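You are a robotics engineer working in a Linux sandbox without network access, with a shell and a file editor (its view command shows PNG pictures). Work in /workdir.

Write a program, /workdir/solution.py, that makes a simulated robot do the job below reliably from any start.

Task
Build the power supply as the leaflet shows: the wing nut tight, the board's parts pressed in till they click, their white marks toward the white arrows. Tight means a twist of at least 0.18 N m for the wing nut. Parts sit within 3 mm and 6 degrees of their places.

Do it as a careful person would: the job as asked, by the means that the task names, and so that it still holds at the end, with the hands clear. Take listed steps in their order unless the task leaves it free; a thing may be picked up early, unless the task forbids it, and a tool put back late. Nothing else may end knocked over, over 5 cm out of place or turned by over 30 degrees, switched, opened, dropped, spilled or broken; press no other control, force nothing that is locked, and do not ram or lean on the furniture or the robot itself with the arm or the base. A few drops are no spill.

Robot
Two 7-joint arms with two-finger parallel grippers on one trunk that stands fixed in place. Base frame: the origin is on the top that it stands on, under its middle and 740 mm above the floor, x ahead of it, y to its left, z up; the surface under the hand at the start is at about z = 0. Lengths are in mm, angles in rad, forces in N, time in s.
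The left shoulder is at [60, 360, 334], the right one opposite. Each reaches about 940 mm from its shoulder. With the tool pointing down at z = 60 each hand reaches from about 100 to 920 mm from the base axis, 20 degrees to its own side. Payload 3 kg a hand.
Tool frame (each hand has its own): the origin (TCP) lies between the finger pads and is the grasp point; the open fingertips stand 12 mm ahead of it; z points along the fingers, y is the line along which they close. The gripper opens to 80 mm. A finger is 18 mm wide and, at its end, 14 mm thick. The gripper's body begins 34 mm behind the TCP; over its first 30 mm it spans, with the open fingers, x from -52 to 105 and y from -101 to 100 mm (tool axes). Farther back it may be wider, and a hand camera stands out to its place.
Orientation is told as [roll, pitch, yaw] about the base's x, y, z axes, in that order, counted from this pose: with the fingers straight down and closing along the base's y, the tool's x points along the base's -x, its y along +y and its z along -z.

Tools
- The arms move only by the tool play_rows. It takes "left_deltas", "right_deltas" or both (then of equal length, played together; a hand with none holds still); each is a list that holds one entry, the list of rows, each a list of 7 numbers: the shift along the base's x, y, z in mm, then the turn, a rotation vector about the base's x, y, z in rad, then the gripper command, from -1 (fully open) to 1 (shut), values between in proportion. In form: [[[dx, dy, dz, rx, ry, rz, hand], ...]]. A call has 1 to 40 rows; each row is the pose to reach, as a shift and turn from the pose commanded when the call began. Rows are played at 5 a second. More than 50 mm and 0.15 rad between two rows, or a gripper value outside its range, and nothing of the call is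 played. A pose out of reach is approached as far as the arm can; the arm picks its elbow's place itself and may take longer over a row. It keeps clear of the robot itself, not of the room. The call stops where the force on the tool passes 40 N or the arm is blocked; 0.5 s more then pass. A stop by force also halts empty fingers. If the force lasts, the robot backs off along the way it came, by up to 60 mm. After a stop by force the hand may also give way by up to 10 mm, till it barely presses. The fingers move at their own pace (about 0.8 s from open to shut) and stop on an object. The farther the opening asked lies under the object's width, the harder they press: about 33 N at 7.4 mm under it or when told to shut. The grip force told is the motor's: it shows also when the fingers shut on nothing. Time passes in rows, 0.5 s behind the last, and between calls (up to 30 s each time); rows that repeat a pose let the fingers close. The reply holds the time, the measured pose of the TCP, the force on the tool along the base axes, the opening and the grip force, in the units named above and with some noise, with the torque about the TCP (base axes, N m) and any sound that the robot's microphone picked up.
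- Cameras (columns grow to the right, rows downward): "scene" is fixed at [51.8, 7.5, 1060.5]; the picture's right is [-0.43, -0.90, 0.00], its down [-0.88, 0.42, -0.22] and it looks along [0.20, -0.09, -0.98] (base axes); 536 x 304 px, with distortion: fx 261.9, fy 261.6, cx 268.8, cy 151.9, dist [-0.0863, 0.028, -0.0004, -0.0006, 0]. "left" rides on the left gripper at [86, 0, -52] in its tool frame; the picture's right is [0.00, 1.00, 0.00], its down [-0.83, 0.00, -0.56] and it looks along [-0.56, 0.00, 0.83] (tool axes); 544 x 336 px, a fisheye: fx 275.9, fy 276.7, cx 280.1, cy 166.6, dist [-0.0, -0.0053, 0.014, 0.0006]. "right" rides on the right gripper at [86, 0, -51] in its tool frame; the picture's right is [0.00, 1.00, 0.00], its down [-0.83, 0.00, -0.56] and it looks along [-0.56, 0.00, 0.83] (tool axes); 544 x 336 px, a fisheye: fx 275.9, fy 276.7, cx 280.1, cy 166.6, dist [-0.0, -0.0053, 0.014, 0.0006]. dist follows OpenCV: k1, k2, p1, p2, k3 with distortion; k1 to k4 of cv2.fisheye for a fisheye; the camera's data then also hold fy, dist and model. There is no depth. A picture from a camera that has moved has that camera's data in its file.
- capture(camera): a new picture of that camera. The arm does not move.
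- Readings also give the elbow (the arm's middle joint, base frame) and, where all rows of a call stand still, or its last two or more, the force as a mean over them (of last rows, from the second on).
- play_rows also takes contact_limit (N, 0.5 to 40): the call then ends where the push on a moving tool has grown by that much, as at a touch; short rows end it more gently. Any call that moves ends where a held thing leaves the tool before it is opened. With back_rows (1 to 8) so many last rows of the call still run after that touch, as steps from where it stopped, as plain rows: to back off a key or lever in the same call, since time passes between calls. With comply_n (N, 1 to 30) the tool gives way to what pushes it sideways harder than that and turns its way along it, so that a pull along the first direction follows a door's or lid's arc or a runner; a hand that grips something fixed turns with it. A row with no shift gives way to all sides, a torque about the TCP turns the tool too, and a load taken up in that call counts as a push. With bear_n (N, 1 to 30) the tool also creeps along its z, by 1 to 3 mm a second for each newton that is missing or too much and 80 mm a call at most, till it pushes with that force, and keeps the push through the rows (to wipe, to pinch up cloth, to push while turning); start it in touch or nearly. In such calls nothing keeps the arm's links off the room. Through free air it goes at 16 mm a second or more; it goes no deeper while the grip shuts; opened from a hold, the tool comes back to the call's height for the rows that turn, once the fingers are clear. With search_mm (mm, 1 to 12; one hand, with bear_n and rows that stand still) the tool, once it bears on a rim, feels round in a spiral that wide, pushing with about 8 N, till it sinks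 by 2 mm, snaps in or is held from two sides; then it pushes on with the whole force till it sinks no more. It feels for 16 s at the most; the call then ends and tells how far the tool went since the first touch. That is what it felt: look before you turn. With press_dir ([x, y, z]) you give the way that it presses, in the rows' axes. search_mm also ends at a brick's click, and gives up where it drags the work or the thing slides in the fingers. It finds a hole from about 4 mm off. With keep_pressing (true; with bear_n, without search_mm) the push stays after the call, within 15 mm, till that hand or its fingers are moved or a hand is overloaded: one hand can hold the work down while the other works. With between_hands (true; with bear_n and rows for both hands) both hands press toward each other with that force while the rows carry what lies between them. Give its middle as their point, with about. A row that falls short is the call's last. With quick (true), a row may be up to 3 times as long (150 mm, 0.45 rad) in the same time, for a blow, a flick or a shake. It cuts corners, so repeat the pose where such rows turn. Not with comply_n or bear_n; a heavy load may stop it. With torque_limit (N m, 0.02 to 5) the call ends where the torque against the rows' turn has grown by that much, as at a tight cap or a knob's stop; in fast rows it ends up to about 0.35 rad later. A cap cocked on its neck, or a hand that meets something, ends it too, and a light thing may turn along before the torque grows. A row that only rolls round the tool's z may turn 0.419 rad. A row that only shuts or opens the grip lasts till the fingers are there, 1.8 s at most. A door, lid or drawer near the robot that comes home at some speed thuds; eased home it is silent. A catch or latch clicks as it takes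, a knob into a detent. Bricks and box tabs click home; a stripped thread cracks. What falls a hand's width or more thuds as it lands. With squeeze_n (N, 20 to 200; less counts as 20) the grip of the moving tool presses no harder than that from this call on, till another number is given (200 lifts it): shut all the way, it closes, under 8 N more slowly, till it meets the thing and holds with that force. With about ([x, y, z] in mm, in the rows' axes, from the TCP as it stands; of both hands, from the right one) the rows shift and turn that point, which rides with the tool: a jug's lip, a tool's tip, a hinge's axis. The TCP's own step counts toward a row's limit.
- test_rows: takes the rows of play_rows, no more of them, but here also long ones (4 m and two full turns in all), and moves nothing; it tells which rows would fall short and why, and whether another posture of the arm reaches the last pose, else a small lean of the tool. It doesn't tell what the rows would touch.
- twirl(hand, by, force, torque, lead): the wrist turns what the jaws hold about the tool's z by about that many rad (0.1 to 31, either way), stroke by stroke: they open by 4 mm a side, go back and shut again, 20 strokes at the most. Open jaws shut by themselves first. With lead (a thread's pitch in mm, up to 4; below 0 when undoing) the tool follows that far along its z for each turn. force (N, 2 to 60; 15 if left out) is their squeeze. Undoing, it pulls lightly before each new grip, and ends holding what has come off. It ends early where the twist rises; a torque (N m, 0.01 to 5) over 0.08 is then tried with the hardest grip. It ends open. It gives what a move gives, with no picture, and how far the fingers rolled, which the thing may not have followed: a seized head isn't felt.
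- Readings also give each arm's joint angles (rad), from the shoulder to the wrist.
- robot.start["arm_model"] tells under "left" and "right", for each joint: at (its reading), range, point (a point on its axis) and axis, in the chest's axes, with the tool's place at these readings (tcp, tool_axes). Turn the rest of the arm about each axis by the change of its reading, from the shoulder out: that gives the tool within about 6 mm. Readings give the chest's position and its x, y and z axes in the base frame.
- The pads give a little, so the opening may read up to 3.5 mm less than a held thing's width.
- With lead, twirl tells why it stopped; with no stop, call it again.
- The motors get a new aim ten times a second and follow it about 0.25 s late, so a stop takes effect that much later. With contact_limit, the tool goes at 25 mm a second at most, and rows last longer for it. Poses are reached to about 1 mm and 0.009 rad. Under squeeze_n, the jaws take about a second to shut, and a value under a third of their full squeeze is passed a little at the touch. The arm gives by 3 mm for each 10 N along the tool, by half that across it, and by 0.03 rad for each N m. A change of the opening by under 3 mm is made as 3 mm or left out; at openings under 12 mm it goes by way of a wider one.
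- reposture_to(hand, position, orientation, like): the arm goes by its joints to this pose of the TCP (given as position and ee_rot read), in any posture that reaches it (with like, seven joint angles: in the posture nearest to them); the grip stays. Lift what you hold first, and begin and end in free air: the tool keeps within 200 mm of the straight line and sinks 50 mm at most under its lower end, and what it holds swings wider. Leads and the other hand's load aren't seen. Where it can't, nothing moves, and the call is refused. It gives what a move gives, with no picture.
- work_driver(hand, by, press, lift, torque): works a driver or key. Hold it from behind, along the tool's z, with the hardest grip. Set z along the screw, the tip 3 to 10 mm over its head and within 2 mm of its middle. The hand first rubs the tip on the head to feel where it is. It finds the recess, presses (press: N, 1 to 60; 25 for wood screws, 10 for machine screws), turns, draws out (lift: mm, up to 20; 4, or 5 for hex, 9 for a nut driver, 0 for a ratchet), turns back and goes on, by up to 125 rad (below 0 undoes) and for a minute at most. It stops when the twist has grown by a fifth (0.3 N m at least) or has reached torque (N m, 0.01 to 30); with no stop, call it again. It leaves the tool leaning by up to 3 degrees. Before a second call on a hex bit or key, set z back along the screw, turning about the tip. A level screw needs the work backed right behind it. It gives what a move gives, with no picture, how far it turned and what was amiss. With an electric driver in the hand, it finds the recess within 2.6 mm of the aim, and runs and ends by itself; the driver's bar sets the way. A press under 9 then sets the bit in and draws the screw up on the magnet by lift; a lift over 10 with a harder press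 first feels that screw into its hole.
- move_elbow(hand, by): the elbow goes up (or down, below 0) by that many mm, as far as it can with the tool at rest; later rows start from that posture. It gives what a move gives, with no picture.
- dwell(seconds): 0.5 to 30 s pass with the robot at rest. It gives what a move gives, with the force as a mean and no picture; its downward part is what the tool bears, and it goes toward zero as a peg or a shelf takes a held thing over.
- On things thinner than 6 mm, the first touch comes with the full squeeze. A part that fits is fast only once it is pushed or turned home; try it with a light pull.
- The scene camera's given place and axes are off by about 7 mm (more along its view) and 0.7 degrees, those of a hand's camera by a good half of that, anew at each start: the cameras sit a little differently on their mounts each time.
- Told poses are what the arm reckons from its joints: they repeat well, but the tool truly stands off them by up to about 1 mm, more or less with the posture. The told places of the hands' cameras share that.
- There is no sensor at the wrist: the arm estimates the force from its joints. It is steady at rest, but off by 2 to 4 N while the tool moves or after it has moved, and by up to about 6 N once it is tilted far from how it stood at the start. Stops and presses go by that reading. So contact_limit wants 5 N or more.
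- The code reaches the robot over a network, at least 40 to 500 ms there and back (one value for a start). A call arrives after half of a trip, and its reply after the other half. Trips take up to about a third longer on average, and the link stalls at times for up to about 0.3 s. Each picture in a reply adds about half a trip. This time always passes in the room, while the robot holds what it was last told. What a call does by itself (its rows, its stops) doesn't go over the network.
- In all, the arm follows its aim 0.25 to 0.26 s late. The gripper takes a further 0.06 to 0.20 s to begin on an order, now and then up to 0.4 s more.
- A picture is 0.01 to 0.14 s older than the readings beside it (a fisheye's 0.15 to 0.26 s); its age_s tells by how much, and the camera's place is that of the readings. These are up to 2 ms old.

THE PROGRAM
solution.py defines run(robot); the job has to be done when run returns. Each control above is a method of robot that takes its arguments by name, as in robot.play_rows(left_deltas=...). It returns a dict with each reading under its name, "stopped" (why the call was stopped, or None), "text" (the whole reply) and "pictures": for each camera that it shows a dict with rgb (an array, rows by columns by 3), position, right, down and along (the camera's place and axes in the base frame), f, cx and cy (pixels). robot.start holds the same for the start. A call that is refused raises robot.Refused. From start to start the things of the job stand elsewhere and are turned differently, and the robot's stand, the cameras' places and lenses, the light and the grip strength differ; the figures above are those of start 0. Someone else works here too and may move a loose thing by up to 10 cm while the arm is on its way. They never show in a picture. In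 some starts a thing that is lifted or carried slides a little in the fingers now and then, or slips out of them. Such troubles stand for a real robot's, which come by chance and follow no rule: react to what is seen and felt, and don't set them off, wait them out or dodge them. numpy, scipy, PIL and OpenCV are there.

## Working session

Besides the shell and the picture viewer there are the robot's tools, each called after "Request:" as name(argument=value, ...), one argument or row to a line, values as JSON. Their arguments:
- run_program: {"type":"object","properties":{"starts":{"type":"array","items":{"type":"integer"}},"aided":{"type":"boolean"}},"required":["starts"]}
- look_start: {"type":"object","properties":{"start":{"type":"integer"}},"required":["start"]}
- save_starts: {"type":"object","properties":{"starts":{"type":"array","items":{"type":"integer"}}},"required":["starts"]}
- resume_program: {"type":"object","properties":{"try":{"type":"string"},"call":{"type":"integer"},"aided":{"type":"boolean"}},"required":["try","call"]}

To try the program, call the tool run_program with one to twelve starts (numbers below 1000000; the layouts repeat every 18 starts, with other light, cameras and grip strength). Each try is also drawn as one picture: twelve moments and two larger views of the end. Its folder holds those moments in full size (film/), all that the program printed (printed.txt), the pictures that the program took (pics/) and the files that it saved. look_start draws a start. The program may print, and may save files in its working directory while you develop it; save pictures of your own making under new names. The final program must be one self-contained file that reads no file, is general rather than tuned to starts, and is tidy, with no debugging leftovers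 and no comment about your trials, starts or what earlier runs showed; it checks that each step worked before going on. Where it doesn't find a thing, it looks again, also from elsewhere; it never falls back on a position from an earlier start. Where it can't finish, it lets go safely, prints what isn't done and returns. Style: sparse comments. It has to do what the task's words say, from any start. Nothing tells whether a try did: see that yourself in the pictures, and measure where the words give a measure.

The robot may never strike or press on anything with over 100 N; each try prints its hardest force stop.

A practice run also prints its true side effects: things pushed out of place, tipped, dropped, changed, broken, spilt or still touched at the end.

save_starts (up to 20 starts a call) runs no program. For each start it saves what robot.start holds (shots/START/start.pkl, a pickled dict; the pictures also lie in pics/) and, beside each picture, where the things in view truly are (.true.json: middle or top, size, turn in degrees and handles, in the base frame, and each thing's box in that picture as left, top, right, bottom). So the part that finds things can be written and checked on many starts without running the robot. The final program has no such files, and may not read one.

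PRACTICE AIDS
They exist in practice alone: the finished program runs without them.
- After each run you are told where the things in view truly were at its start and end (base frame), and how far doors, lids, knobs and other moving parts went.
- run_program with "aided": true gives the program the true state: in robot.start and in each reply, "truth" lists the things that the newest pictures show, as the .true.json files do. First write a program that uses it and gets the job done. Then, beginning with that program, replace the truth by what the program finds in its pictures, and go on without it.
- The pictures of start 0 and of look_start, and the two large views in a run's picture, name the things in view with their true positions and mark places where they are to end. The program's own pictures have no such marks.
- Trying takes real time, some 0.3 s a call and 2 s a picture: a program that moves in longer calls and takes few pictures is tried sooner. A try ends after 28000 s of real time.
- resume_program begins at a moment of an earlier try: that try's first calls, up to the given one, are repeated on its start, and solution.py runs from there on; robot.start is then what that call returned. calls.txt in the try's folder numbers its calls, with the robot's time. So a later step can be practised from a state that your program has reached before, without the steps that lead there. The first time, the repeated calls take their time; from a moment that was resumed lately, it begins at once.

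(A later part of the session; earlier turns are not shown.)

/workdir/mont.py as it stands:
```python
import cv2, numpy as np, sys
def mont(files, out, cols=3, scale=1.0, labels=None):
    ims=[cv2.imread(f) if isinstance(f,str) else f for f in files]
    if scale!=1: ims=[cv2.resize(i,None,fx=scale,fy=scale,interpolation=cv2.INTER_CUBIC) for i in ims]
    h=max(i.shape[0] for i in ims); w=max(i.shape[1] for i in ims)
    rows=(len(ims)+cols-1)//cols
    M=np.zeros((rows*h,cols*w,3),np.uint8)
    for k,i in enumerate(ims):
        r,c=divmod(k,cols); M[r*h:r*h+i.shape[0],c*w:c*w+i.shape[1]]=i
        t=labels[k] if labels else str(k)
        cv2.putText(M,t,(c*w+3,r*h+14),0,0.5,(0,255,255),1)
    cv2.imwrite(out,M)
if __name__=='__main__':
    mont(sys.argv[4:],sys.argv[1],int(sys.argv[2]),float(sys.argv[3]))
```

```bash
cd /workdir && cat src/6*.py src/70*.py
```

```text
# ---------------------------------------------------------------- what is known of the bench

@dataclass(eq=False)
class Part:
    name: str
    socket: str
    place: np.ndarray = None    # while it lies loose
    fitted: np.ndarray = None   # in the board's frame, once it is home
    missed: list = field(default_factory=list)      # the hands and tool poses with which a pick failed

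    @property
    def kind(self):
        return KINDS[self.name]


@dataclass
class Load:
    part: Part
    held: np.ndarray            # the part in the tool's frame
    width: float
    alike: tuple                # the kind's, less those that have proved wrong
    doubtful: bool = False
    examined: int = 0
    misfits: int = 0

    def ball(self):
        return np.r_[self.held[:3, 3], np.linalg.norm(self.part.kind.bulk.corners, axis=1).max()]

    def grasp(self):
        return Grasp(inverse(self.held), self.width, 0, ())


def level_yaw(place):
    """The yaw about a part's axis at which the jaws close level."""
    return round(heading(place[2])) if abs(place[2, 2]) < 0.98 else 0


def fits_round(kind, grasp):
    return hand_room(grasp.tool, grasp.width + 1.5, [(kind.bulk, np.eye(4))]) > 0.2


def crowding(room):
    return (max(5 - room, 0) / 3.5) ** 2


def takeovers(lift, finals):
    """The final grasps that leave room for a hand in `lift`, as (cost, grasp), the best of each way."""
    found = {}
    for width in {final.width for final in finals}:
        group = [final for final in finals if final.width == width]
        for final, room in zip(group, hands_apart(lift, group)):
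            if room > 2 and final.cost + crowding(room) < found.get(final.way, [np.inf])[0]:
                found[final.way] = (final.cost + crowding(room), final)
    return sorted(found.values(), key=lambda option: option[0])


def set_on_side(kind, grasp, side):
    """The tool's pose, over the origin, that stands a part on that side as nearly as the hand allows, and the lean left."""
    upright = DOWN @ inverse(grasp.tool)
    turning = Rotation.align_vectors([-UP], [upright[:3, :3] @ side])[0].as_rotvec()
    for left in range(0, 91, 3):
        rest = twist(np.r_[0, 0, 0, turning - unit(turning) * min(np.radians(left), np.linalg.norm(turning))])
        tool = set_down(kind.shape, (0, 0), rest @ pose(axes=upright[:3, :3])) @ grasp.tool
        lowest = carry(tool, hand_points(grasp.width + 10))[:, 2].min()
        if lowest > -1:
            return shift(z=max(1 - lowest, 0)) @ tool, left
    return shift(z=1 - lowest) @ tool, 0


class Bench:
    """The places of the things, and the grasps that they leave room for."""

    def __init__(self):
        self.parts = [Part(*step) for step in STEPS]
        self.board = self.leaflet = self.holder = None
        self.unsurveyed = True

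    def things(self, but=None):
        if self.leaflet is None:
            return UNKNOWN_ROOM
        things = [(BOARD_BULK, self.board), (LEAFLET_BULK, self.leaflet), (WALL, shift(self.leaflet[0, 3] + 200))]
        things += [(HOLDER_BULK, self.holder)] * (self.holder is not None) + [(CLUTTER, np.eye(4))] * self.unsurveyed
        places = [(part, part.place if part.fitted is None else self.board @ part.fitted) for part in self.parts]
        return things + [(part.kind.bulk, place) for part, place in places if place is not None and part is not but]

    def homes(self, part, held, alike):
        """The poses in which the part is home with the hand above it."""
        middle = self.board @ shift(*SOCKETS[part.socket], part.kind.seated)
        homes = [middle @ turned for turned in alike if (turned @ inverse(held))[2, 2] < -0.97]
        if part.kind.round and homes:
            start = heading((homes[0] @ inverse(held))[:, 1])
            homes = [shift(*middle[:3, 3]) @ turn("z", yaw - start) @ pose(axes=homes[0][:3, :3]) for yaw in range(0, 360, 30)]
        return homes

    def room_at_home(self, part, tool, width):
        """The hand's room on letting go, and its opening then. What goes over the stud may drop the last bit."""
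        tool, things = shift(z=1.5 * (part.socket == "stud")) @ tool, self.things(part)
        room = hand_room(tool, width + 7, things)
        return (room, width + 7) if room > 2 or room < -1 else (min(hand_room(tool, width + 4, things), 2), width + 4)

    def finals(self, part, start, alike):
        """The grasps in which the part can be put home, their costs raised where it is crowded there."""
        kind, rooms, found = part.kind, {}, []

        def room_at(tool, width):
            key = (width, *np.round(tool[:3].ravel(), 2) + 0.0)
            if key not in rooms:
                rooms[key] = self.room_at_home(part, tool, width)[0]
            return rooms[key]

        for end_up in [UPRIGHT, INVERTED][:1 + any(turned[2, 2] < 0 for turned in alike)]:
            for grasp in grasps(kind, shift(z=kind.seated) @ end_up, (0, 180), 1, start):
                if grasp.cost < 5 and fits_round(kind, grasp) and (part.name != "nut" or grasp.way[0] == 0):
                    best = 0
                    for home in self.homes(part, inverse(grasp.tool), alike):
                        best = best if best > 5 else max(best, room_at(home @ grasp.tool, grasp.width))
                    if best > 1.3:
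                        found.append(Grasp(grasp.tool, grasp.width, grasp.cost + crowding(best), grasp.way))
        return sorted(found, key=lambda grasp: grasp.cost)

    def approach(self, part, grasp):
        """The cost and the opening with which the hand gets to a grasp of a loose part; None if it cannot."""
        tool, things = part.place @ grasp.tool, self.things(part) + FIXTURES
        if not fits_round(part.kind, grasp):
            return None
        options = []
        for play, cost in ((13, 0), (7, 0.5)):
            opening = grasp.width + play
            room = hand_room(tool, opening, things)
            if room > 1.5 and carry(tool, hand_points(opening))[:, 2].min() > 0.4:
                room = min(room, *(hand_room(tool @ shift(z=-back), opening, things) for back in (15, 40)))
                options += [(cost + crowding(room), opening)] if room > 1.5 else []
                if room > 4:
                    break
        return min(options, default=None)

    def clear_spots(self, part, arm):
        """Spots on the mat with much room round them and easy to reach, the best first."""
        spots = grid(np.arange(220, 541, 20.0), np.arange(-500, 501, 20.0), [10])
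        room = np.min([shape.distance(place, spots + (0, 0, z)) for shape, place in self.things(part) + FIXTURES
                       for z in (-5, 60)], 0)
        own, other = (np.linalg.norm(spots[:, :2] - arm.shoulder[:2] * (1, side), axis=1) for side in (1, -1))
        awkward = 0.3 * np.maximum(380 - np.minimum(own, other), 0) + 0.1 * np.maximum(own - 520, 0)
        return spots[np.argsort(awkward - np.minimum(room, 110)), :2]


WALL = Shape(1e3).box(100, 0, 200, 3000, 0, 2000)
CLUTTER = Shape(1e3).box(300, 0, 700, 1400, 0, 60)
UNKNOWN_ROOM = [(Shape(1e3).box(700, 0, 600, 3000, 0, 275), np.eye(4)), (CLUTTER, np.eye(4)), (WALL, shift(680))]


# ---------------------------------------------------------------- looking

class Looking(Motion, Bench):
    """Keeps the knowledge of the bench up to date."""

    def __init__(self, robot):
        Motion.__init__(self, robot)
        Bench.__init__(self)

    def bulk(self):
        return self.things()

    def by_reach(self, spot):
        return sorted(self.arms, key=lambda arm: -arm.side * spot[1])

    def look_from(self, arm, spot, yaw, tilt, distance):
        """A list with the view from there, empty if the arm cannot get there."""
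        return [self.look(arm)] if self.reach(arm, [viewpoint(spot, yaw, tilt, distance)]) else []

    def overview(self, yaw):
        views = []
        for arm in self.arms:
            TAG[0] = "survey"
            if not arm.load:
                self.park(self.other(arm))
                for x, y in ((400, 90), (230, 100), (250, 420), (420, 400)):
                    views += self.look_from(arm, (x, y * arm.side, 0), yaw, 0, 420)
        return views

    def in_the_way(self, but):
        return [thing for thing in self.things(but) if thing[0] is not WALL]

    def find_fixtures(self, views):
        """Finds the board, the leaflet and the holder, and hides them in the views. False if they do not show."""
        masks = [(MAST_FOOT, np.eye(4)), (ARM_TRUNK, shift(60, 360)), (ARM_TRUNK, shift(60, -360))]
        for view in views:
            view.hiding = masks
        board = find_board(views)
        if board is None:
            return False
        if self.board is None or gap(self.board, board)[0] > 4 or gap(self.board, board)[1] > 1.5:
            self.board = board
        masks.append((BOARD_BULK, self.board))
        masks += [(part.kind.bulk, self.board @ part.fitted) for part in self.parts if part.fitted is not None]
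        leaflet = find_leaflet(views)
        if leaflet is None:
            return False
        masks.append((LEAFLET_SHADE, leaflet))
        self.leaflet, self.holder = leaflet, find_holder(views)
        masks += [(HOLDER_BULK, self.holder)] * (self.holder is not None)
        return True

    def survey(self):
        """Finds the things on the bench, and learns how the cameras sit on the hands."""
        for arm in self.arms:
            self.glide(arm, shift(z=max(0, 350 - arm.tool[2, 3])) @ arm.aim)
        views = []
        for yaw in SURVEY_YAWS:
            fresh = self.overview(yaw)
            for arm in self.arms:
                own = [view for view in fresh if view.hand == arm.hand]
                gains = white_balance(own) if own else 1.0
                arm.balance = arm.balance * gains
                for view in own:
                    view.rgb = (view.rgb * gains).astype(np.float32)
            views += fresh
            if self.find_fixtures(views):
                break
        else:
            raise Trouble("the board and its leaflet are not found")
        for arm in self.arms[::-1]:
            self.calibrate(arm)
        for view in views:
            view.mount = self.arms[HANDS.index(view.hand)].mount
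        self.take_stock(views)

    def calibrate(self, arm):
        sightings, middle = [], carry(self.board, (0, -40, PCB_TOP))
        TAG[0] = "calib"
        for yaw, tilt, distance in ((0, 34, 175), (85, 25, 175), (0, 0, 200), (-85, 25, 175), (-170 * arm.side, 25, 185),
                                    (50, 30, 195), (-50, 30, 195), (130, 20, 200), (-130, 20, 200), (180, 10, 220), (0, 20, 230)):
            for view in self.look_from(arm, middle, yaw, tilt, distance) if len(sightings) < 5 else []:
                seen, share = sight_board(view, self.board)
                debug("calib", yaw, share)
                sightings += [(view.tool, seen)] if share > 0.35 else []
        if len(sightings) < 3:
            raise Trouble("the board is not seen well enough")
        arm.mount, self.board = solve_mount(sightings, self.board)

    def take_stock(self, views):
        """Forgets the parts whose places are bare, and looks in the views for all that are missing."""
        if not self.find_fixtures(views):
            return
        masks, carried = views[0].hiding, [arm.load.part for arm in self.arms if arm.load]
        loose = [part for part in self.parts if part.fitted is None and part not in carried]
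        for part in loose:
            if part.name == "card" and self.holder is not None:
                part.place = self.card_in_holder(views)
            elif part.place is not None and evidence(best_views(views, part.place[:3, 3], 2), part.kind, part.place) < -0.3:
                debug("forgotten", part.name)
                part.place = None
        for doubtful in (False, True):
            masks += [(part.kind.bulk, part.place) for part in loose if part.place is not None]
            loose = [part for part in loose if part.place is None]
            for part, place in zip(loose, find_parts(views, [part.kind for part in loose], doubtful) if loose else []):
                part.place = place
        self.unsurveyed = False

    def card_in_holder(self, views):
        card, slot = KINDS["card"], self.holder @ CARD_SLOT
        near = best_views(views, carry(slot, (0, 0, 12)), 3)
        place = read_marks(near, card, slot)
        debug("card", evidence(near, card, place))
        return place if self.unsurveyed or evidence(near, card, place) > 0.1 else None

    def search(self, part):
        """Looks over the whole bench again, until the part's place is known."""
        views = []
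        for yaw in SURVEY_YAWS:
            views += self.overview(yaw)
            self.take_stock(views)
            if part.place is not None or any(arm.load for arm in self.arms):
                return
        raise Trouble("it is nowhere to be seen")

    def close_views(self, part):
        """Two near views of a part from different sides, one of them toward its top if it lies."""
        spot, axis, hiding = part.place[:3, 3], part.place[:3, 2], self.in_the_way(part)
        TAG[0] = "inspect " + part.name
        for arm in self.by_reach(spot):
            first = heading(-axis) if abs(axis[2]) < 0.7 and len(part.kind.spins) > 2 else heading(spot - arm.shoulder)
            first = heading(part.place[:3, 0]) + 30 if part.name == "card" else first
            views, yaws = [], []
            for tilt, distance in ((36, 160), (15, 200), (52, 200), (25, 260), (55, 270)):
                for yaw in first + np.array([0, 40, -40, 110, -110, 180, 75, -75, 145, -145]):
                    if len(views) < 2 and all(np.cos(np.radians(yaw - old)) < 0.4 for old in yaws):
                        camera = (viewpoint(spot, yaw, tilt, distance) @ TOLD_MOUNT)[:3, 3]
                        hidden = cast([(shape, shift(*-camera) @ place) for shape, place in hiding],
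                                      unit(spot - camera)[None])[0][0] < distance - 5
                        found = [] if hidden else self.look_from(arm, spot, yaw, tilt, distance)
                        views, yaws = views + found, yaws + [yaw] * len(found)
            for view in views:
                view.hiding = hiding
            if views:
                return arm, views
        raise Trouble("no hand gets a view of it")

    def inspect(self, part):
        """Measures where a part lies. Gives the arm that is over it."""
        arm, views = self.close_views(part)
        kind = part.kind
        if underside(kind.shape, part.place) > 5:
            place, share = refine(views, kind.shape, read_marks(views, kind, part.place),
                                  (2, 2, 1.5, 0.05, 0.05, 0.05), (8, 5, 3, 2))
        else:
            place, share = locate(views, kind, part.place[:3, 3], 9)
            if share < 0.6:
                place, share = max((place, share), locate(views, kind, part.place[:3, 3], 27), key=lambda fit: fit[1])
        debug("inspect", part.name, len(views), share, evidence(views, kind, place), place[:3, 3], lean(place), truly(part, place))
        if share < 0.42 or evidence(views, kind, place) < -0.3:
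            part.place = None
            raise Lost("it is not where it was")
        part.place = place
        return arm

    def sight(self, arm, view):
        """Brings the board's place up to date from a near view."""
        view.hiding = [thing for thing in self.in_the_way(None) if thing[0] is not BOARD_BULK]
        if arm.load:
            view.hiding.append((arm.load.part.kind.bulk, view.tool @ arm.load.held))
        board, share = refine([view], BOARD, self.board, (2, 2, 0.7, 0.002, 0.002, 0.02), (8, 5, 3, 2))
        debug("board", share, degs(inverse(self.board) @ board))
        if share < 0.4:
            raise Lost("the board is not where it was")
        self.board = board

    def check_load(self, arm):
        """Measures how the part sits in the jaws. Gives the view."""
        load, view = arm.load, self.look(arm)
        kind, place = load.part.kind, view.tool @ load.held
        fitted, share = refine([view], kind.shape, place, (0.3, 0.2, 1.5, 0.01, 0.03, 0.003), (6, 3, 2), "other", view.tool)
        slid, slid_share = relocate_held([view], kind, place)
        apart = np.linalg.norm(slid[:3, 3] - fitted[:3, 3]) + np.degrees(np.arccos(min(slid[:3, 2] @ fitted[:3, 2], 1))) / 3
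        load.doubtful = (slid_share > share + 0.1 + 0.1 * load.examined and apart > 2
                         or (share < 0.4 or abs(arm.opening - load.width + 1) > 4) and not load.examined)
        debug("load", arm.opening, share, slid_share, "DOUBT" * bool(load.doubtful), (inverse(view.tool) @ fitted - load.held)[:3, 3], gap(place, fitted)[1], (inverse(view.tool) @ slid - load.held)[:3, 3], gap(place, slid)[1], truly(load.part, fitted))
        if load.doubtful:
            raise Trouble("it has slid in the jaws")
        load.held = inverse(view.tool) @ fitted
        return view

    def examine(self, arm):
        """Shows the held part to the other hand's camera, and measures it in the views of both."""
        load, mate = arm.load, self.other(arm)
        TAG[0] = "examine " + load.part.name
        for x, yaw in ((330, -90), (330, -60), (280, -120), (330, 0)):
            if self.reach(arm, [shift(x, 40 * arm.side, 180) @ turn("z", yaw * arm.side) @ DOWN]):
                break
        views = [self.look(arm)]
        place = views[0].tool @ load.held
        for aside, tilt, distance in ((0, 65, 180), (30, 60, 190), (-30, 60, 190), (0, 50, 240), (40, 75, 240), (-40, 75, 240)):
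            if len(views) < 2:
                views += self.look_from(mate, place[:3, 3], heading(arm.tool[:, 0]) + aside, tilt, distance)
        for view in views[1:]:
            view.hiding = hand_shapes(arm.opening, arm.tool, PAD_SEEN)
        found, share = relocate_held(views, load.part.kind, place)
        found = read_marks(views, load.part.kind, found, MARK_MARGIN)
        debug("examine", len(views), share, degs(inverse(views[0].tool) @ found @ inverse(load.held))[3:], (inverse(views[0].tool) @ found - load.held)[:3, 3], truly(load.part, found))
        load.held, load.doubtful, load.examined = inverse(views[0].tool) @ found, False, load.examined + 1
        self.park(mate)


SURVEY_YAWS = (0, 50, -50)
MARK_MARGIN = 25
```

```bash
cd /workdir && cat src/75*.py src/8*.py
```

```text
# ---------------------------------------------------------------- picking up and handing over

class Handling(Looking):
    """Gets parts into the grasps in which they can be fitted."""

    def fetch(self, part):
        """Picks a part up: ready to be fitted if that can be done, else for a handover, else anyhow."""
        nearest = self.inspect(part)
        start = level_yaw(part.place)
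        finals = self.finals(part, start, part.kind.alike)
        lifts = grasps(part.kind, part.place, range(-170, 181, 10), 52, start)
        for plan in (self.plan_fitting, self.plan_standing if part.name == "nut" else self.plan_handover, self.plan_moving):
            for arm in (nearest, self.other(nearest)):
                choice = plan(arm, part, lifts, finals)
                if choice:
                    debug("plan", plan.__name__, arm.hand, choice[0].way, choice[0].tool[:3, 3], choice[0].cost, choice[1])
                    return self.pick(arm, part, *choice)
        raise Trouble("no hand gets at it")

    def plan_fitting(self, arm, part, lifts, finals):
        def fitting_cost(grasp):
            way = self.fitting_way(arm, Load(part, inverse(grasp.tool), grasp.width, part.kind.alike))
            return way[0] if way else np.inf

        return self.choose(arm, part, [final for final in finals if lean(part.place @ final.tool @ DOWN) < 35],
                           lambda grasp: 0, fitting_cost)

    def plan_handover(self, arm, part, lifts, finals):
        def square(lift):
            return [final for final in finals if (final.way[1] - lift.way[1]) % 90 == 0]

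        def handover_cost(lift):
            way = self.handover_way(arm, Load(part, inverse(lift.tool), lift.width, part.kind.alike), square(lift))
            return way[0] if way else np.inf

        return self.choose(arm, part, [lift for lift in lifts if abs(lift.tool[2, 1]) < 0.5],
                           lambda lift: min([cost for cost, _ in takeovers(lift, square(lift))], default=np.inf), handover_cost)

    def plan_standing(self, arm, part, lifts, finals):
        def tipping_cost(lift):
            left = set_on_side(part.kind, lift, -UP)[1]
            return (left / 12) ** 2 if left <= MOST_TIP else np.inf

        return self.choose(arm, part, [lift for lift in lifts if lift.tool[2, 2] < -0.3], tipping_cost)

    def plan_moving(self, arm, part, lifts, finals):
        return self.choose(arm, part, lifts, lambda lift: 0)

    def choose(self, arm, part, candidates, rough_cost, full_cost=lambda grasp: 0):
        """The best grasp that the arm gets into, with its opening and postures. The costs are those of what follows."""
        def postures(grasp):
            return self.postures(arm, [part.place @ grasp.tool @ shift(z=-back) for back in (75, 0)])

        options, reaching = {}, {}
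        for grasp in candidates:
            bound = min([option[0] + 1.5 for option in options.values()] + [options.get(grasp.way, [MOST_COST])[0]])
            gaps = [gap(tool, part.place @ grasp.tool) for hand, tool in part.missed if hand == arm.hand]
            cost = grasp.cost + 3 * sum(distance < 15 and angle < 25 for distance, angle in gaps)
            if cost + reaching.get(grasp.way, 0) < bound:
                cost += rough_cost(grasp)
            way_in = cost + reaching.get(grasp.way, 0) < bound and self.approach(part, grasp)
            if way_in:
                if grasp.way not in reaching:
                    reaching[grasp.way] = min([cost for cost, _ in postures(grasp)], default=np.inf)
                cost += way_in[0] + reaching[grasp.way]
                if cost < bound:
                    options[grasp.way] = (cost, grasp, way_in[1])
        choices = []
        for cost, grasp, opening in sorted(options.values(), key=lambda option: option[0])[:8]:
            ways = postures(grasp)
            following = full_cost(grasp) if ways else np.inf
            debug("choice", arm.hand, grasp.way, cost, following)
            if following < np.inf:
                choices.append((cost + following, grasp, opening, ways))
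                if len(choices) == 3 or following < 3:
                    break
        return min(choices, key=lambda choice: choice[0])[1:] if choices else None

    def fitting_way(self, arm, load):
        """The cost, the home and the postures above it for a part that is held so; None if there is no way."""
        part, grasp, ways = load.part, inverse(load.held), []
        if part.name == "nut" and load.width != part.kind.pinches[0].width:
            return None
        homes = [(self.room_at_home(part, home @ grasp, load.width)[0], home) for home in self.homes(part, load.held, load.alike)]
        homes = [(crowding(room) + 0.2 * (1 + (home @ grasp)[0, 0]), home) for room, home in homes if room > 0.3]
        for cost, home in sorted(homes, key=lambda option: option[0]):
            stations = [shift(z=part.kind.travel + 50) @ home @ grasp, home @ grasp]
            stations += [home @ turn("z", -yaw) @ grasp for yaw in (100, 200) if part.name == "nut"]
            postures = self.postures(arm, stations)
            if postures:
                ways.append((cost + postures[0][0], home, postures))
                if len(ways) == 3 or postures[0][0] < 1:
                    break
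        return min(ways, key=lambda way: way[0], default=None)

    def handover_way(self, giver, load, finals):
        """The cost, the taker's grasp, and the giver's pose and postures for a handover; None if there is no way."""
        ways = []
        for cost, final in takeovers(load.grasp(), finals)[:6]:
            fitting = self.fitting_way(self.other(giver), Load(load.part, inverse(final.tool), final.width, load.alike))
            meeting = fitting and self.meeting(giver, load.grasp(), final)
            if meeting:
                ways.append((cost + fitting[0] + meeting[0], final, *meeting[1:]))
                if len(ways) == 2 or fitting[0] + meeting[0] < 3:
                    break
        return min(ways, key=lambda way: way[0], default=None)

    def meeting(self, giver, lift, final):
        """Where the hands can meet: cost, the giver's pose and its postures; None if nowhere."""
        taker, (to_giver, to_taker) = self.other(giver), (-lift.tool[:3, 2], -final.tool[:3, 2])
        between = unit(to_giver - to_taker)
        upward = to_giver + to_taker + 0.2 * lift.tool[:3, 0] * (to_giver @ to_taker < -0.9)
        upward = unit(upward - between * (upward @ between))
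        level = pose(axes=np.array([np.cross(between, upward) * giver.side, between * giver.side, upward]))
        found = []
        for x, z, roll, yaw in MEETINGS:
            place = shift(x, 0, z) @ turn("z", yaw) @ turn("y", roll) @ level
            giving = self.postures(giver, [place @ lift.tool @ shift(z=-back) for back in (0, 100)])
            taking = giving and self.postures(taker, [place @ final.tool @ shift(z=-back) for back in (115, 0)], giving[0][1])
            if taking:
                found.append((giving[0][0] + taking[0][0], place @ lift.tool, giving))
                if found[-1][0] < 2.2 or len(found) == 4:
                    break
        return min(found, key=lambda option: option[0], default=None)

    def close_in(self, arm, part, place, grasp, backs, spread, hiding):
        """Moves the open hand onto a part in stages, looking at each, and shuts it. Gives what it then holds."""
        views, kind, tool = [], part.kind, place @ grasp.tool
        background = "mat" if place[2, 3] < 30 else "other"
        for back in backs + (None,):
            views.append(self.look(arm))
            views[-1].hiding = hiding
            fitted, share = refine(views[-2:], kind.shape, place, spread, (7, 4, 2), background)
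            debug("close_in", back, share, evidence(views[-1:], kind, fitted), degs(inverse(place) @ fitted), truly(part, fitted))
            tool, place = fitted @ inverse(place) @ tool, read_marks(views, kind, fitted, MARK_MARGIN)
            gap(place, fitted)[1] > 0.01 and debug("marks", degs(inverse(fitted) @ place)[3:])
            if share < 0.35 or evidence(views[-1:], kind, place) < -1:
                raise Trouble("it has gone")
            if back:
                self.move(arm, tool @ shift(z=-back), 20)
            elif back == 0 and not self.glide(arm, tool, 5, contact_limit=9):
                debug("stopped", said(self), (inverse(arm.tool) @ tool)[:3, 3])
                if gap(arm.tool, tool)[0] > 2.5:
                    raise Trouble("the fingers did not get round it")
                self.glide(arm, arm.tool @ shift(z=-0.8))
        opening = arm.asked
        self.jaws(arm, 0)
        astray = untwist(inverse(arm.tool) @ tool)
        debug("grip", arm.opening, grasp.width, degs(twist(astray)), self.reply[arm.hand + "_grip_force"])
        if not max(grasp.width - 4.5, 0.4) < arm.opening < grasp.width + 2:
            self.jaws(arm, opening)
            raise Trouble("the jaws did not close on it as they should")
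        return twist(astray * CENTRED) @ inverse(tool) @ place

    def pick(self, arm, part, grasp, opening, postures):
        TAG[0] = "pick " + part.name
        part.missed.append((arm.hand, part.place @ grasp.tool))
        self.jaws(arm, opening)
        if not self.reach(arm, [part.place @ grasp.tool @ shift(z=-75)], postures):
            raise Trouble("the hand does not get above it")
        held = self.close_in(arm, part, part.place, grasp, (28, 0), (1.5, 1.5, 0.4, 0.01, 0.01, 0.03), self.in_the_way(part))
        arm.load, part.place = Load(part, held, grasp.width, part.kind.alike), None
        self.move(arm, shift(z=14) @ arm.aim, 7)
        self.glide(arm, shift(z=25) @ arm.aim @ shift(z=-45))
        part.missed.pop()
        self.check_load(arm)

    def hand_over(self, giver):
        """Passes the part to the other hand, in a grasp in which it can be fitted. False if there is no way."""
        taker, load = self.other(giver), giver.load
        TAG[0] = "handover " + load.part.name
        closing, pointing = inverse(load.held)[:3, 1:3].T
        start = round(heading(closing if abs(closing[2]) < 0.5 else pointing))
        way = self.handover_way(giver, load, self.finals(load.part, start, load.alike))
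        if not way:
            return False
        _, final, giving, postures = way
        debug("handover", way[0], final.way, final.tool[:3, 3], final.cost, giving[:3, 3])
        self.jaws(taker, final.width + HANDOVER_PLAY)
        if not self.reach(giver, [giving], postures):
            return False
        self.check_load(giver)
        place = giver.tool @ load.held
        if hands_apart(load.grasp(), [final])[0] < 1.2:
            raise Trouble("it has slid in the jaws")
        if not self.reach(taker, [place @ final.tool @ shift(z=-back) for back in (115, 0)]):
            raise Trouble("the hands cannot meet")
        self.move(taker, place @ final.tool @ shift(z=-65))
        load.doubtful, load.misfits = True, load.misfits + 1
        held = self.close_in(taker, load.part, place, final, (25, 0), (1.2, 1.2, 1.2, 0.015, 0.015, 0.015),
                             hand_shapes(giver.opening, giver.tool, PAD_SEEN))
        debug("forces", giver.force, taker.force)
        giver.load, taker.load = None, Load(load.part, held, final.width, load.alike)
        self.jaws(giver, load.width + HANDOVER_PLAY)
        self.glide(giver, giver.aim @ shift(z=-30), 10)
        self.glide(giver, giver.aim @ shift(z=-70))
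        self.park(giver)
        self.check_load(taker)
        return True

    def lay_down(self, arm):
        """Lays the part on a clear spot of the mat, on the side that points away from the hand; the nut upright."""
        load, part, grasp = arm.load, arm.load.part, arm.load.grasp()
        TAG[0] = "lay " + part.name
        pointing = grasp.tool[:3, 2]
        sides = np.vstack([np.eye(3), -np.eye(3)] + [unit(pointing * (1, 1, 0))] * (not part.kind.pinches[0].yaws))
        side = sides[np.argmax(sides @ pointing)]
        if part.name == "nut" and pointing[2] < -0.3 and set_on_side(part.kind, grasp, -UP)[1] <= MOST_TIP + 6:
            side = -UP
        resting, opening = set_on_side(part.kind, grasp, side)[0], load.width + 10
        debug("lay", side, set_on_side(part.kind, grasp, side)[1])
        for spot in self.clear_spots(part, arm)[:90:3]:
            tools = [shift(*spot) @ turn("z", yaw) @ resting for yaw in range(0, 360, 45)]
            ways = [(self.postures(arm, [shift(z=80) @ tool, tool]), tool) for tool in tools
                    if hand_room(tool, opening, self.things(part) + FIXTURES) > 9]
            postures, tool = min(ways, key=lambda way: way[0][0][0] if way[0] else np.inf, default=([], None))
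            if postures and self.reach(arm, [shift(z=80) @ tool], postures):
                self.glide(arm, shift(z=22) @ tool)
                self.glide(arm, shift(z=0.3) @ tool, 3, contact_limit=7)
                place = arm.tool @ load.held
                rest = Rotation.align_vectors([-UP], [place[:3, :3] @ side])[0].as_matrix() @ place[:3, :3]
                arm.load, part.place = None, set_down(part.kind.shape, place[:2, 3], pose(axes=rest))
                self.jaws(arm, opening)
                self.glide(arm, arm.aim @ shift(z=-75))
                return
        raise Trouble("there is no clear spot to lay it on")


MOST_COST, MOST_TIP = 16, 27
CENTRED = (1, 0, 1, 0, 1, 0)    # the jaws centre and square what they close on
MEETINGS = [(x, z, roll, yaw) for yaw in (0, 30, -30) for x, z in ((330, 170), (390, 260), (260, 230)) for roll in (0, -35, 35)]


# ---------------------------------------------------------------- fitting

class Assembly(Handling):
    """Puts the parts in their places."""

    def install(self, part):
        reason, troubled = "it took too many steps", False
        for _ in range(MOST_STEPS):
            try:
                if troubled:
                    self.stand_back()
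                troubled = False
                self.advance(part)
            except Trouble as trouble:
                debug("TROUBLE", part.name, trouble)
                reason, troubled = trouble, True
            if part.fitted is not None:
                return
        raise Trouble(reason)

    def advance(self, part):
        """Takes the next step that brings the part nearer to its place."""
        arm = next((arm for arm in self.arms if arm.load), None)
        if arm is None:
            return self.search(part) if part.place is None else self.fetch(part)
        if arm.load.doubtful:
            return self.examine(arm)
        if arm.load.misfits < 2 or part.name == "card":
            way = self.fitting_way(arm, arm.load)
            if way:
                return self.fit(arm, *way[1:])
            if part.name != "nut" and self.hand_over(arm):
                return None
        return self.lay_down(arm)

    def stand_back(self):
        """Draws the hands back from whatever they are near, an empty one first."""
        for arm in sorted(self.arms, key=lambda arm: arm.load is not None):
            if self.clearance(arm, arm.joints)[0] < 12:
                self.glide(arm, arm.aim @ shift(z=-70), 15)
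            if not arm.load:
                self.park(arm)

    def fit(self, arm, home, postures):
        load, part, kind = arm.load, arm.load.part, arm.load.part.kind
        TAG[0] = "fit " + part.name
        in_board = inverse(self.board) @ home

        def goal(height):
            return self.board @ shift(z=height) @ in_board @ inverse(load.held)

        if not self.reach(arm, [goal(kind.travel + 50)], postures):
            load.misfits += 1
            raise Trouble("the hand does not get above its socket")
        try:
            for height in (5, 3):
                self.sight(arm, self.check_load(arm))
                self.move(arm, goal(kind.travel + height))
        except Lost:
            self.stand_back()
            self.search(part)
            raise
        self.clicked = False
        seated = {"nut": self.screw, "seat": self.thread, "toroid": self.thread, "disc": self.thread}.get(part.name, self.press)
        if not seated(arm, goal):
            self.glide(arm, goal(kind.travel + 30), 10)
            raise Trouble("it did not go home")
        arm.load, part.fitted = None, in_board
        self.jaws(arm, self.room_at_home(part, goal(0), load.width)[1])
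        self.glide(arm, shift(z=20) @ arm.aim, 10)
        self.glide(arm, shift(z=50) @ arm.aim)
        self.verify(arm, part)

    def height(self, arm):
        """How far the held part is above its place."""
        return (inverse(self.board) @ arm.tool @ arm.load.held)[2, 3] - arm.load.part.kind.seated

    def lower(self, arm, goal, depth):
        """Lowers the part to that height, feeling for the way in if it lands on a rim."""
        travel = arm.load.part.kind.travel
        for _ in range(3):
            self.glide(arm, goal(depth), 2, contact_limit=8)
            debug("touch", self.height(arm), (inverse(goal(0)) @ arm.tool)[:2, 3], arm.force, said(self))
            if self.height(arm) < max(travel - 2.5, 0) and arm.load.part.socket != "stud" or self.height(arm) < depth + 4:
                break
            before = self.height(arm)
            self.play(arm, [arm.aim] * 4, bear_n=12 if arm.load.part.socket == "stud" else 20, search_mm=3, press_dir=[0, 0, -1])
            debug("search", self.height(arm), (inverse(goal(0)) @ arm.tool)[:2, 3], arm.force, said(self))
            self.relieve(arm)
            if self.height(arm) > before - 1.5 or self.clicked or self.height(arm) < depth + 4:
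                break
            self.board = shift(*(arm.tool - goal(0))[:2, 3]) @ self.board

    def relieve(self, arm):
        """Takes back the push that stays in the arm's give after a press."""
        for _ in range(2):
            if arm.force[2] > 7:
                self.play(arm, [shift(z=0.3 * arm.force[2] - 0.5) @ arm.aim] * 3)
                debug("relieve", arm.force)
            arm.aim = arm.tool

    def thread(self, arm, goal):
        self.lower(arm, goal, -1.5)
        return self.height(arm) < 3.5 or self.misfit(arm)

    def press(self, arm, goal):
        load = arm.load
        self.lower(arm, goal, -2)
        for _ in range(2):
            if self.height(arm) < load.part.kind.travel - 1.5 or self.clicked:
                self.play(arm, [arm.aim] * 10, bear_n=30, press_dir=[0, 0, -1])
                debug("press", self.height(arm), (inverse(goal(0)) @ arm.tool)[:2, 3], arm.force, arm.opening, said(self))
                self.relieve(arm)
            if self.clicked:
                return True
        depth = self.height(arm)
        if not self.glide(arm, shift(z=8) @ arm.aim, 1, contact_limit=10) and depth < 2.5:
            debug("fast", self.height(arm), arm.force)
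            self.glide(arm, goal(depth), 1, contact_limit=10)
            return True
        if depth < 2.5 and any(turned[2, 2] < 0 for turned in load.alike):
            self.glide(arm, goal(load.part.kind.travel + 30), 5)
            if inverse(load.held)[2, 2] < 0:
                load.held = load.held @ INVERTED
            load.alike = HALF_TURNS
            raise Trouble("it is the wrong end up")
        return self.misfit(arm)

    def misfit(self, arm):
        arm.load.doubtful, arm.load.misfits = True, arm.load.misfits + 1
        return False

    def screw(self, arm, goal):
        """Sets the nut on the stud and turns it by half turns, gripping it anew for each, until it is tight."""
        load = arm.load
        self.lower(arm, goal, 3)
        if not 3.5 < self.height(arm) < 8.3:
            return self.misfit(arm)
        start, height = arm.aim, self.height(arm)
        hub = pose(carry(self.board, (*SOCKETS["stud"], load.part.kind.seated + 6.5)),
                   (turn("z", heading(start[:, 0]) - 180) @ DOWN)[:3, :3])
        for stroke in range(24):
            if self.tighten(arm, start):
                return True
            height = max(height - PITCH / 2, 0)
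            start = shift(z=height) @ hub
            self.jaws(arm, 46)
            self.play(arm, [start @ turn("z", angle) for angle in (*np.linspace(180, 0, 9), 0)])
            debug("stroke", stroke, height, arm.tool[:3, 3], truly(load.part, start @ shift(z=6.5)) if self.look(arm) else 0)
            self.jaws(arm, 0)
            if abs(arm.opening - load.width) > 4:
                raise Trouble("the jaws did not close on it as they should")
        raise Trouble("it does not get tight")

    def tighten(self, arm, start):
        """Turns the nut by half a turn or until it is tight. The twist reads unsteadily, so a stop is checked."""
        def at(angle):
            return shift(z=-PITCH * angle / 360) @ start @ turn("z", angle)

        angle = 0
        while angle < 175:
            if not self.play(arm, [at(each) for each in (*np.arange(angle + 9, 180, 9), 180)], torque_limit=0.45):
                return False
            angle, twists = (heading((inverse(start) @ arm.tool)[:, 0]) + 90) % 360 - 90, []
            for _ in range(3):
                angle += 3
                self.play(arm, [at(angle)] * 3)
                twists.append(arm.moment[2])
            debug("twist", angle, twists, arm.opening, said(self))
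            if np.mean(twists) > 0.42:
                return True
        return False

    def verify(self, arm, part):
        view, kind, place = self.look(arm), part.kind, self.board @ part.fitted
        self.sight(arm, view)
        view.hiding, place = self.in_the_way(part), self.board @ part.fitted
        found, share = refine([view], kind.shape, place, (1, 1, 2, 0.02, 0.02, 0.03), (6, 4, 2), "other")
        found = read_marks([view], kind, found, MARK_MARGIN)
        debug("fitted", share, evidence([view], kind, found), degs(inverse(place) @ found), truly(part, place))


MOST_STEPS, PITCH = 24, 0.8
```

```bash
cd /workdir && cat tmp/dry.py tmp/d2.py show.py devlib.py; nproc
```

```text
"""kinematic dry run of the install loop with perfect vision"""
import sys,time; sys.path.insert(0,'/workdir')
import devlib
from devlib import *
globals().update(load('70','75','80'))
import prod
S=pickle.load(open('shots/0/start.pkl','rb')); LAY=pickle.load(open('tmp/layouts.pkl','rb'))
def bench(c,s,rng):
    T={k:list(v) for k,v in LAY[s].items()}; F=lambda t:shift(*t['centre'][:2])@turn('z',t['yaw']+90)
    c.board=F(T['chassis'][0]); c.leaflet=F(T['leaflet'][0])@shift(-96); c.holder=F(T['holder'][0]); c.unsurveyed=False
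    for p in c.parts:
        t=T[{'toroid':'transformer'}.get(p.name,p.name)].pop()
        if p.name=='card': p.place=c.holder@CARD_SLOT@turn('z',180*rng.integers(2))
        elif t['tilt']<45: p.place=set_down(p.kind.shape,t['centre'],turn('z',t['yaw']+90))
        else: p.place=set_down(p.kind.shape,t['centre'],turn('z',t['yaw']+180*rng.integers(2)+(90 if p.name in('nut','plug') else 0))@ON_FACE@turn('z',rng.choice(p.kind.spins) if p.name in('capacitor','relay') else 0))
class R: start=S
class V: hiding=[]
class Dry(Assembly):
    calls=0; notes=[]
    def reposture(s,arm,j,target=None,splits=1):
        arm.joints=j; arm.tool=arm.aim=arm.tool_at(j) if target is None else target; s.calls+=1; return True
    def play(s,arm,targets,opening=None,**o):
        if opening is not None: arm.asked=opening; arm.opening=opening or 20
        for t in targets:
            q,g,_=arm.solve(t,arm.joints)
            if not g[0]: s.notes.append('short'); arm.aim=arm.tool; return
            arm.joints=q[0]; arm.tool=t
        arm.aim=targets[-1]; s.calls+=1
    def look(s,arm): return V()
    def inspect(s,part):
        arm,v=s.close_views(part); s.notes.append(f'v{arm.hand[0]}{len(v)}'); return arm
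    def sight(s,*a): pass
    def verify(s,*a): pass
    def check_load(s,arm): arm.load.doubtful=False
    def close_in(s,arm,part,place,grasp,*a):
        s.move(arm,place@grasp.tool); arm.opening=grasp.width; return inverse(grasp.tool)
    def press(s,arm,goal): s.move(arm,goal(0)); return True
    thread=screw=press
    def search(s,part): raise Trouble('search')
verbose=len(sys.argv)>3
for s in eval(sys.argv[1]):
    c=Dry(R); bench(c,s%18,np.random.default_rng(s)); out=[]
    def dbg(*a):
        if verbose: print(*a)
        if a[0]=='plan': c.notes.append(a[1][5:8]+a[2][0].upper())
        if a[0] in('TROUBLE','no route'): c.notes.append(str(a[-1])[:20] if a[0]=='TROUBLE' else 'noroute')
        if a[0]=='lay': c.notes.append(f'lay{a[2]}')
    prod.debug=dbg; prod.MOST_STEPS=6
    for a in c.arms: c.reposture(a,a.parking(np.zeros(3)))
    for part in c.parts:
        if len(sys.argv)<3 or sys.argv[2]=='all' or part.name in sys.argv[2]:
            t=time.time(); c.notes=[]; c.calls=0
            try: c.install(part)
            except Trouble as e: c.notes.append('FAILED')
            for a in c.arms: a.load=None
            if len(c.notes)>2 or time.time()-t>15 or c.notes[0][-1]!='2' or len(sys.argv)>2: out.append(f"{part.name[:4]} {' '.join(c.notes)} {time.time()-t:.0f}s")
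        part.place=None; part.fitted=shift(*SOCKETS[part.socket],part.kind.seated)
    print(s,' | '.join(out),flush=True)
import sys; A=sys.argv[1:]; sys.argv=['x','[]']
exec(open('tmp/dry.py').read())
s=int(A[0]); c=Dry(R); bench(c,s%18,np.random.default_rng(s)); prod.debug=lambda *a:None
for a in c.arms: c.reposture(a,a.parking(np.zeros(3)))
for part in c.parts:
    if part.name==A[1]: break
    part.place=None; part.fitted=shift(*SOCKETS[part.socket],part.kind.seated)
print(part.place[:3].round(2), c.leaflet[:2,3], c.board[:2,3],c.holder[:2,3],[(p.name,(p.place[:2,3]-part.place[:2,3]).round()) for p in c.parts if p.place is not None and p is not part and gap(p.place,part.place)[0]<130])
start=level_yaw(part.place); W={}
for g in grasps(part.kind,part.place,range(-170,181,10),60,start): W.setdefault(g.way,[]).append(g)
for w,G in sorted(W.items()):
    ok=[(g,c.approach(part,g)) for g in G[:12]]; ok=[x for x in ok if x[1]]
    if not ok: print(tuple(map(int,w)),len(G),'no room',end=' ; '); continue
    g,ap=ok[0]; P=[c.postures(a,[part.place@g.tool@shift(z=-b) for b in (75,0)]) for a in c.arms]
    print('\n',tuple(map(int,w)),'lean %.0f c %.1f ap %.1f'%(lean(part.place@g.tool@DOWN),g.cost,ap[0]),[round(p[0][0],1) if p else None for p in P],set_on_side(part.kind,g,-UP)[1] if part.name=='nut' else '',end=' ')
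import sys; sys.path.insert(0,'/workdir')
from devlib import *
def crop(e,size=300,span=75,draw=True):
    v=logview(e,balance=e['balance']); hi=HANDS.index(e['hand']); name=e['tag'].split()[-1]; P=None
    for k in (hi,1-hi):
        if P is None and e['load'][k]: name=e['load'][k][0]; P=(v.tool if k==hi else e['tools'][k][0])@e['load'][k][1]
    if P is None:
        C=[p if p is not None else e['board']@f for n,p,f in e['parts'] if n==name and (p is not None or f is not None)]
        axis=lambda P:-unit(carry(inverse(v.camera),P[:3,3]))[2]
        P=min(C,key=axis) if C else v.tool
    S=inverse(v.camera)@P
    box=grid(*[[-span/2,span/2]]*2,[0])@S[:3,:3]
    return overlay(v,KINDS[name].shape,S,pad=0,box=box,size=size,draw=draw,gain=1.2)
if __name__=='__main__':
    L=pickle.load(open(f'runs/{sys.argv[1]}/log.pkl','rb')); pat=sys.argv[2].split(',')
    span=float(sys.argv[3]) if len(sys.argv)>3 else 75
    I=[i for i,e in enumerate(L) if any(p in e['tag'] or p==str(i) for p in pat)]
    if span==0: mont([cv2.rotate(L[i]['pic']['rgb'][...,::-1],cv2.ROTATE_180) for i in I],'tmp/a.png',2 if len(I)<9 else 3,1 if len(I)<9 else .75,labels=[f"{i} {L[i]['tag']}" for i in I])
    else: mont([crop(L[i],280,span) for i in I],'tmp/a.png',4,labels=[f"{i} {L[i]['tag']} {L[i]['hand'][0]}" for i in I])
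import pickle, glob, os
from mont import mont
def load(*names):
    import sys,types; m=sys.modules.setdefault('prod',types.ModuleType('prod')); g=m.__dict__
    for n in names: exec(compile(open(glob.glob(f'/workdir/src/{n}*')[0]).read(),n,'exec'),g)
    return {k:v for k,v in g.items() if not k.startswith('__')}
globals().update(load('10','15','20','25','27','30','32','34','36','38','45','50','55','60'))
NOM=np.array([[0,-.8271,-.5622],[1,0,0],[0,-.5622,.8271]])
def campose(p): return pose(p['position'],Rotation.from_matrix(np.c_[p['right'],p['down'],p['along']]).as_matrix())
def nominal(h): return pose([86,0,-52 if h=='left' else -51],Rotation.from_matrix(NOM).as_matrix())
def mkview(e,corr=np.zeros(6)):
    h=e['hand']; N=nominal(h)
    return View(e['pic'],h,campose(e['pic'])@inverse(N),N@twist(corr),e['last'][h+'_width'])
def overlay(v,shape,place,scale=4,pad=12,box=None,gain=1,bg='mat',draw=True,size=None):
    E=Edges(v,shape,place,1,bg); uv=v.project(carry(place,shape.ends[E.index]))
    allp=v.project(carry(place,shape.corners if box is None else box)).reshape(-1,2)
    x0,y0=np.clip(allp.min(0)-pad,0,[540,330]).astype(int); x1,y1=np.clip(allp.max(0)+pad,[x0+3,y0+3],[544,336]).astype(int)
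    if size: scale=size/max(x1-x0,y1-y0)
    im=np.clip(255*(v.rgb[y0:y1,x0:x1,::-1]/255)**(1/gain),0,255).astype(np.uint8)
    im=cv2.resize(im,None,fx=scale,fy=scale,interpolation=cv2.INTER_CUBIC)
    if draw:
        for a,b in ((uv-[x0,y0]+.5)*scale-.5):
            a,b=a+(b-a)*.25,a+(b-a)*.75
            cv2.line(im,tuple((a*16).astype(int).tolist()),tuple((b*16).astype(int).tolist()),(255,0,255),1,cv2.LINE_AA,4)
    return cv2.rotate(im,cv2.ROTATE_180)
def fitdims(items,build,dims,free,nx,sx,rounds=(5,3,2,2,2),bg='mat',verbose=True,x=None,sd=1.5):
    """items: list of (view, locate(x)); joint fit of dims and x"""
    dims=dict(dims); x=np.zeros(nx) if x is None else x.copy(); d0=np.array([dims[k] for k in free]); sx=np.array(sx,float)
    for reach in rounds:
        sh=build(**dims); mids=sh.ends.mean(1); dm=[]
        for k in free:
            s2=build(**{**dims,k:dims[k]+1e-4}); dm.append((s2.ends.mean(1)-mids)*1e4 if len(s2.ends)==len(mids) else 0*mids)
        S=[];J=[]
        for v,loc in items:
            T=loc(x); E=Edges(v,sh,T,reach+1,bg)
            if not len(E.index): continue
            f=lambda T,P:np.sum((v.project(carry(T,P))-E.spot)*E.across,1)
            J.append(np.array([f(loc(x+np.eye(nx)[i]*sx[i]*1e-3),E.points)*1e3 for i in range(nx)]+[f(T,E.points+m[E.index]*sd*1e-3)*1e3 for m in dm]).T); S.append(E)
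        cuts=np.cumsum([len(e.index) for e in S])[:-1]; J=np.vstack(J); w=np.concatenate([e.weight for e in S]); z=np.zeros(J.shape[1])
        z0=np.r_[x/sx,(np.array([dims[k] for k in free])-d0)/sd]
        for width in np.geomspace(.7*reach,max(.25*reach,.6),8):
            now=J@z; found,trust=np.hstack([e.nearest(a,width) for e,a in zip(S,np.split(now,cuts))])
            W=J.T*(trust*w/(.7*width)**2); H=W@J+np.eye(len(z)); z+=np.linalg.solve(H,W@(found-now)-(z+z0))
        x=x+z[:nx]*sx
        for k,dz in zip(free,z[nx:]): dims[k]+=dz*sd
        if verbose: print('rms',np.sqrt(np.sum(trust*(found-now)**2)/trust.sum()).round(3),'share',np.mean(np.minimum(trust/.3,1)).round(2),len(w))
    sig=np.sqrt(np.diag(np.linalg.inv(H)))[nx:]*sd
    if verbose: print(', '.join(f'{k}={dims[k]:.2f}'+(f'(±{s:.1f})' if s>.15 else '') for k,s in zip(free,sig)))
    return dims,x

def logview(e,mount=None,balance=1.0):
    return View(e['pic'],e['hand'],e['tool'],e['mount'] if mount is None else mount,e['opening'],balance)
def truth_of(L):
    T={}
    for e in L:
        t={}
        for x in e['truth'] or []: t.setdefault(x['name'].split()[-1],[]).append(x)
        for n,x in t.items():
            if len(x)>len(T.get(n,[])): T[n]=x
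    return T
np.set_printoptions(precision=2,suppress=True,linewidth=170)
def calibrate(L,tag='calib'):
    T=truth_of(L); B=shift(*T['chassis'][0]['centre'][:2]); M={}; W={}
    for h in HANDS:
        Vs=[logview(e,TOLD_MOUNT) for e in L if e['hand']==h and e['tag']==tag]
        if not Vs: continue
        M[h],P=solve_mount([(v.tool,sight_board(v,B)[0]) for v in Vs],B)
        x=untwist(inverse(TOLD_MOUNT)@M[h]); y=untwist(inverse(B)@P); print(h,x[:3],np.degrees(x[3:]),y[:3],np.degrees(y[5]).round(2))
        W[h]=white_balance([logview(e) for e in L if e['hand']==h and e['tag']=='survey'])
    return M,W
import json
def bench_from_truth(s,rng=np.random.default_rng(0)):
    T={}
    for f in glob.glob(f'/workdir/shots/{s}/pics/*.true.json'):
        t={}
        for x in json.load(open(f))['things']: t.setdefault(x['name'].split()[-1],[]).append(x)
        for n,x in t.items():
            if len(x)>len(T.get(n,[])): T[n]=x
    b=Bench(); F=lambda t:shift(*t['centre'][:2])@turn('z',t['yaw']+90)
    b.board=F(T['chassis'][0]); b.leaflet=F(T['leaflet'][0])@shift(-96); b.holder=F(T['holder'][0]) if 'holder' in T else None
    for p in b.parts:
        ts=T.get({'toroid':'transformer'}.get(p.name,p.name))
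        if not ts: continue
        t=ts.pop()
        if p.name=='card': p.place=None if b.holder is None else b.holder@CARD_SLOT
        elif t['tilt']<45: p.place=set_down(p.kind.shape,t['centre'],turn('z',t['yaw']+90))
        else: p.place=set_down(p.kind.shape,t['centre'],turn('z',t['yaw']+180*rng.integers(2)+(90 if p.name in('nut','plug') else 0))@ON_FACE@turn('z',rng.choice(p.kind.spins) if p.name in('capacitor','relay') else 0))
    return b
def gdesc(g):
    return 'None' if g is None else f'w{g.width} yaw{g.way[1]} tilt{g.way[2]} tcp{g.tool[:3,3].round(1)} c{g.cost:.2f}'
2
```

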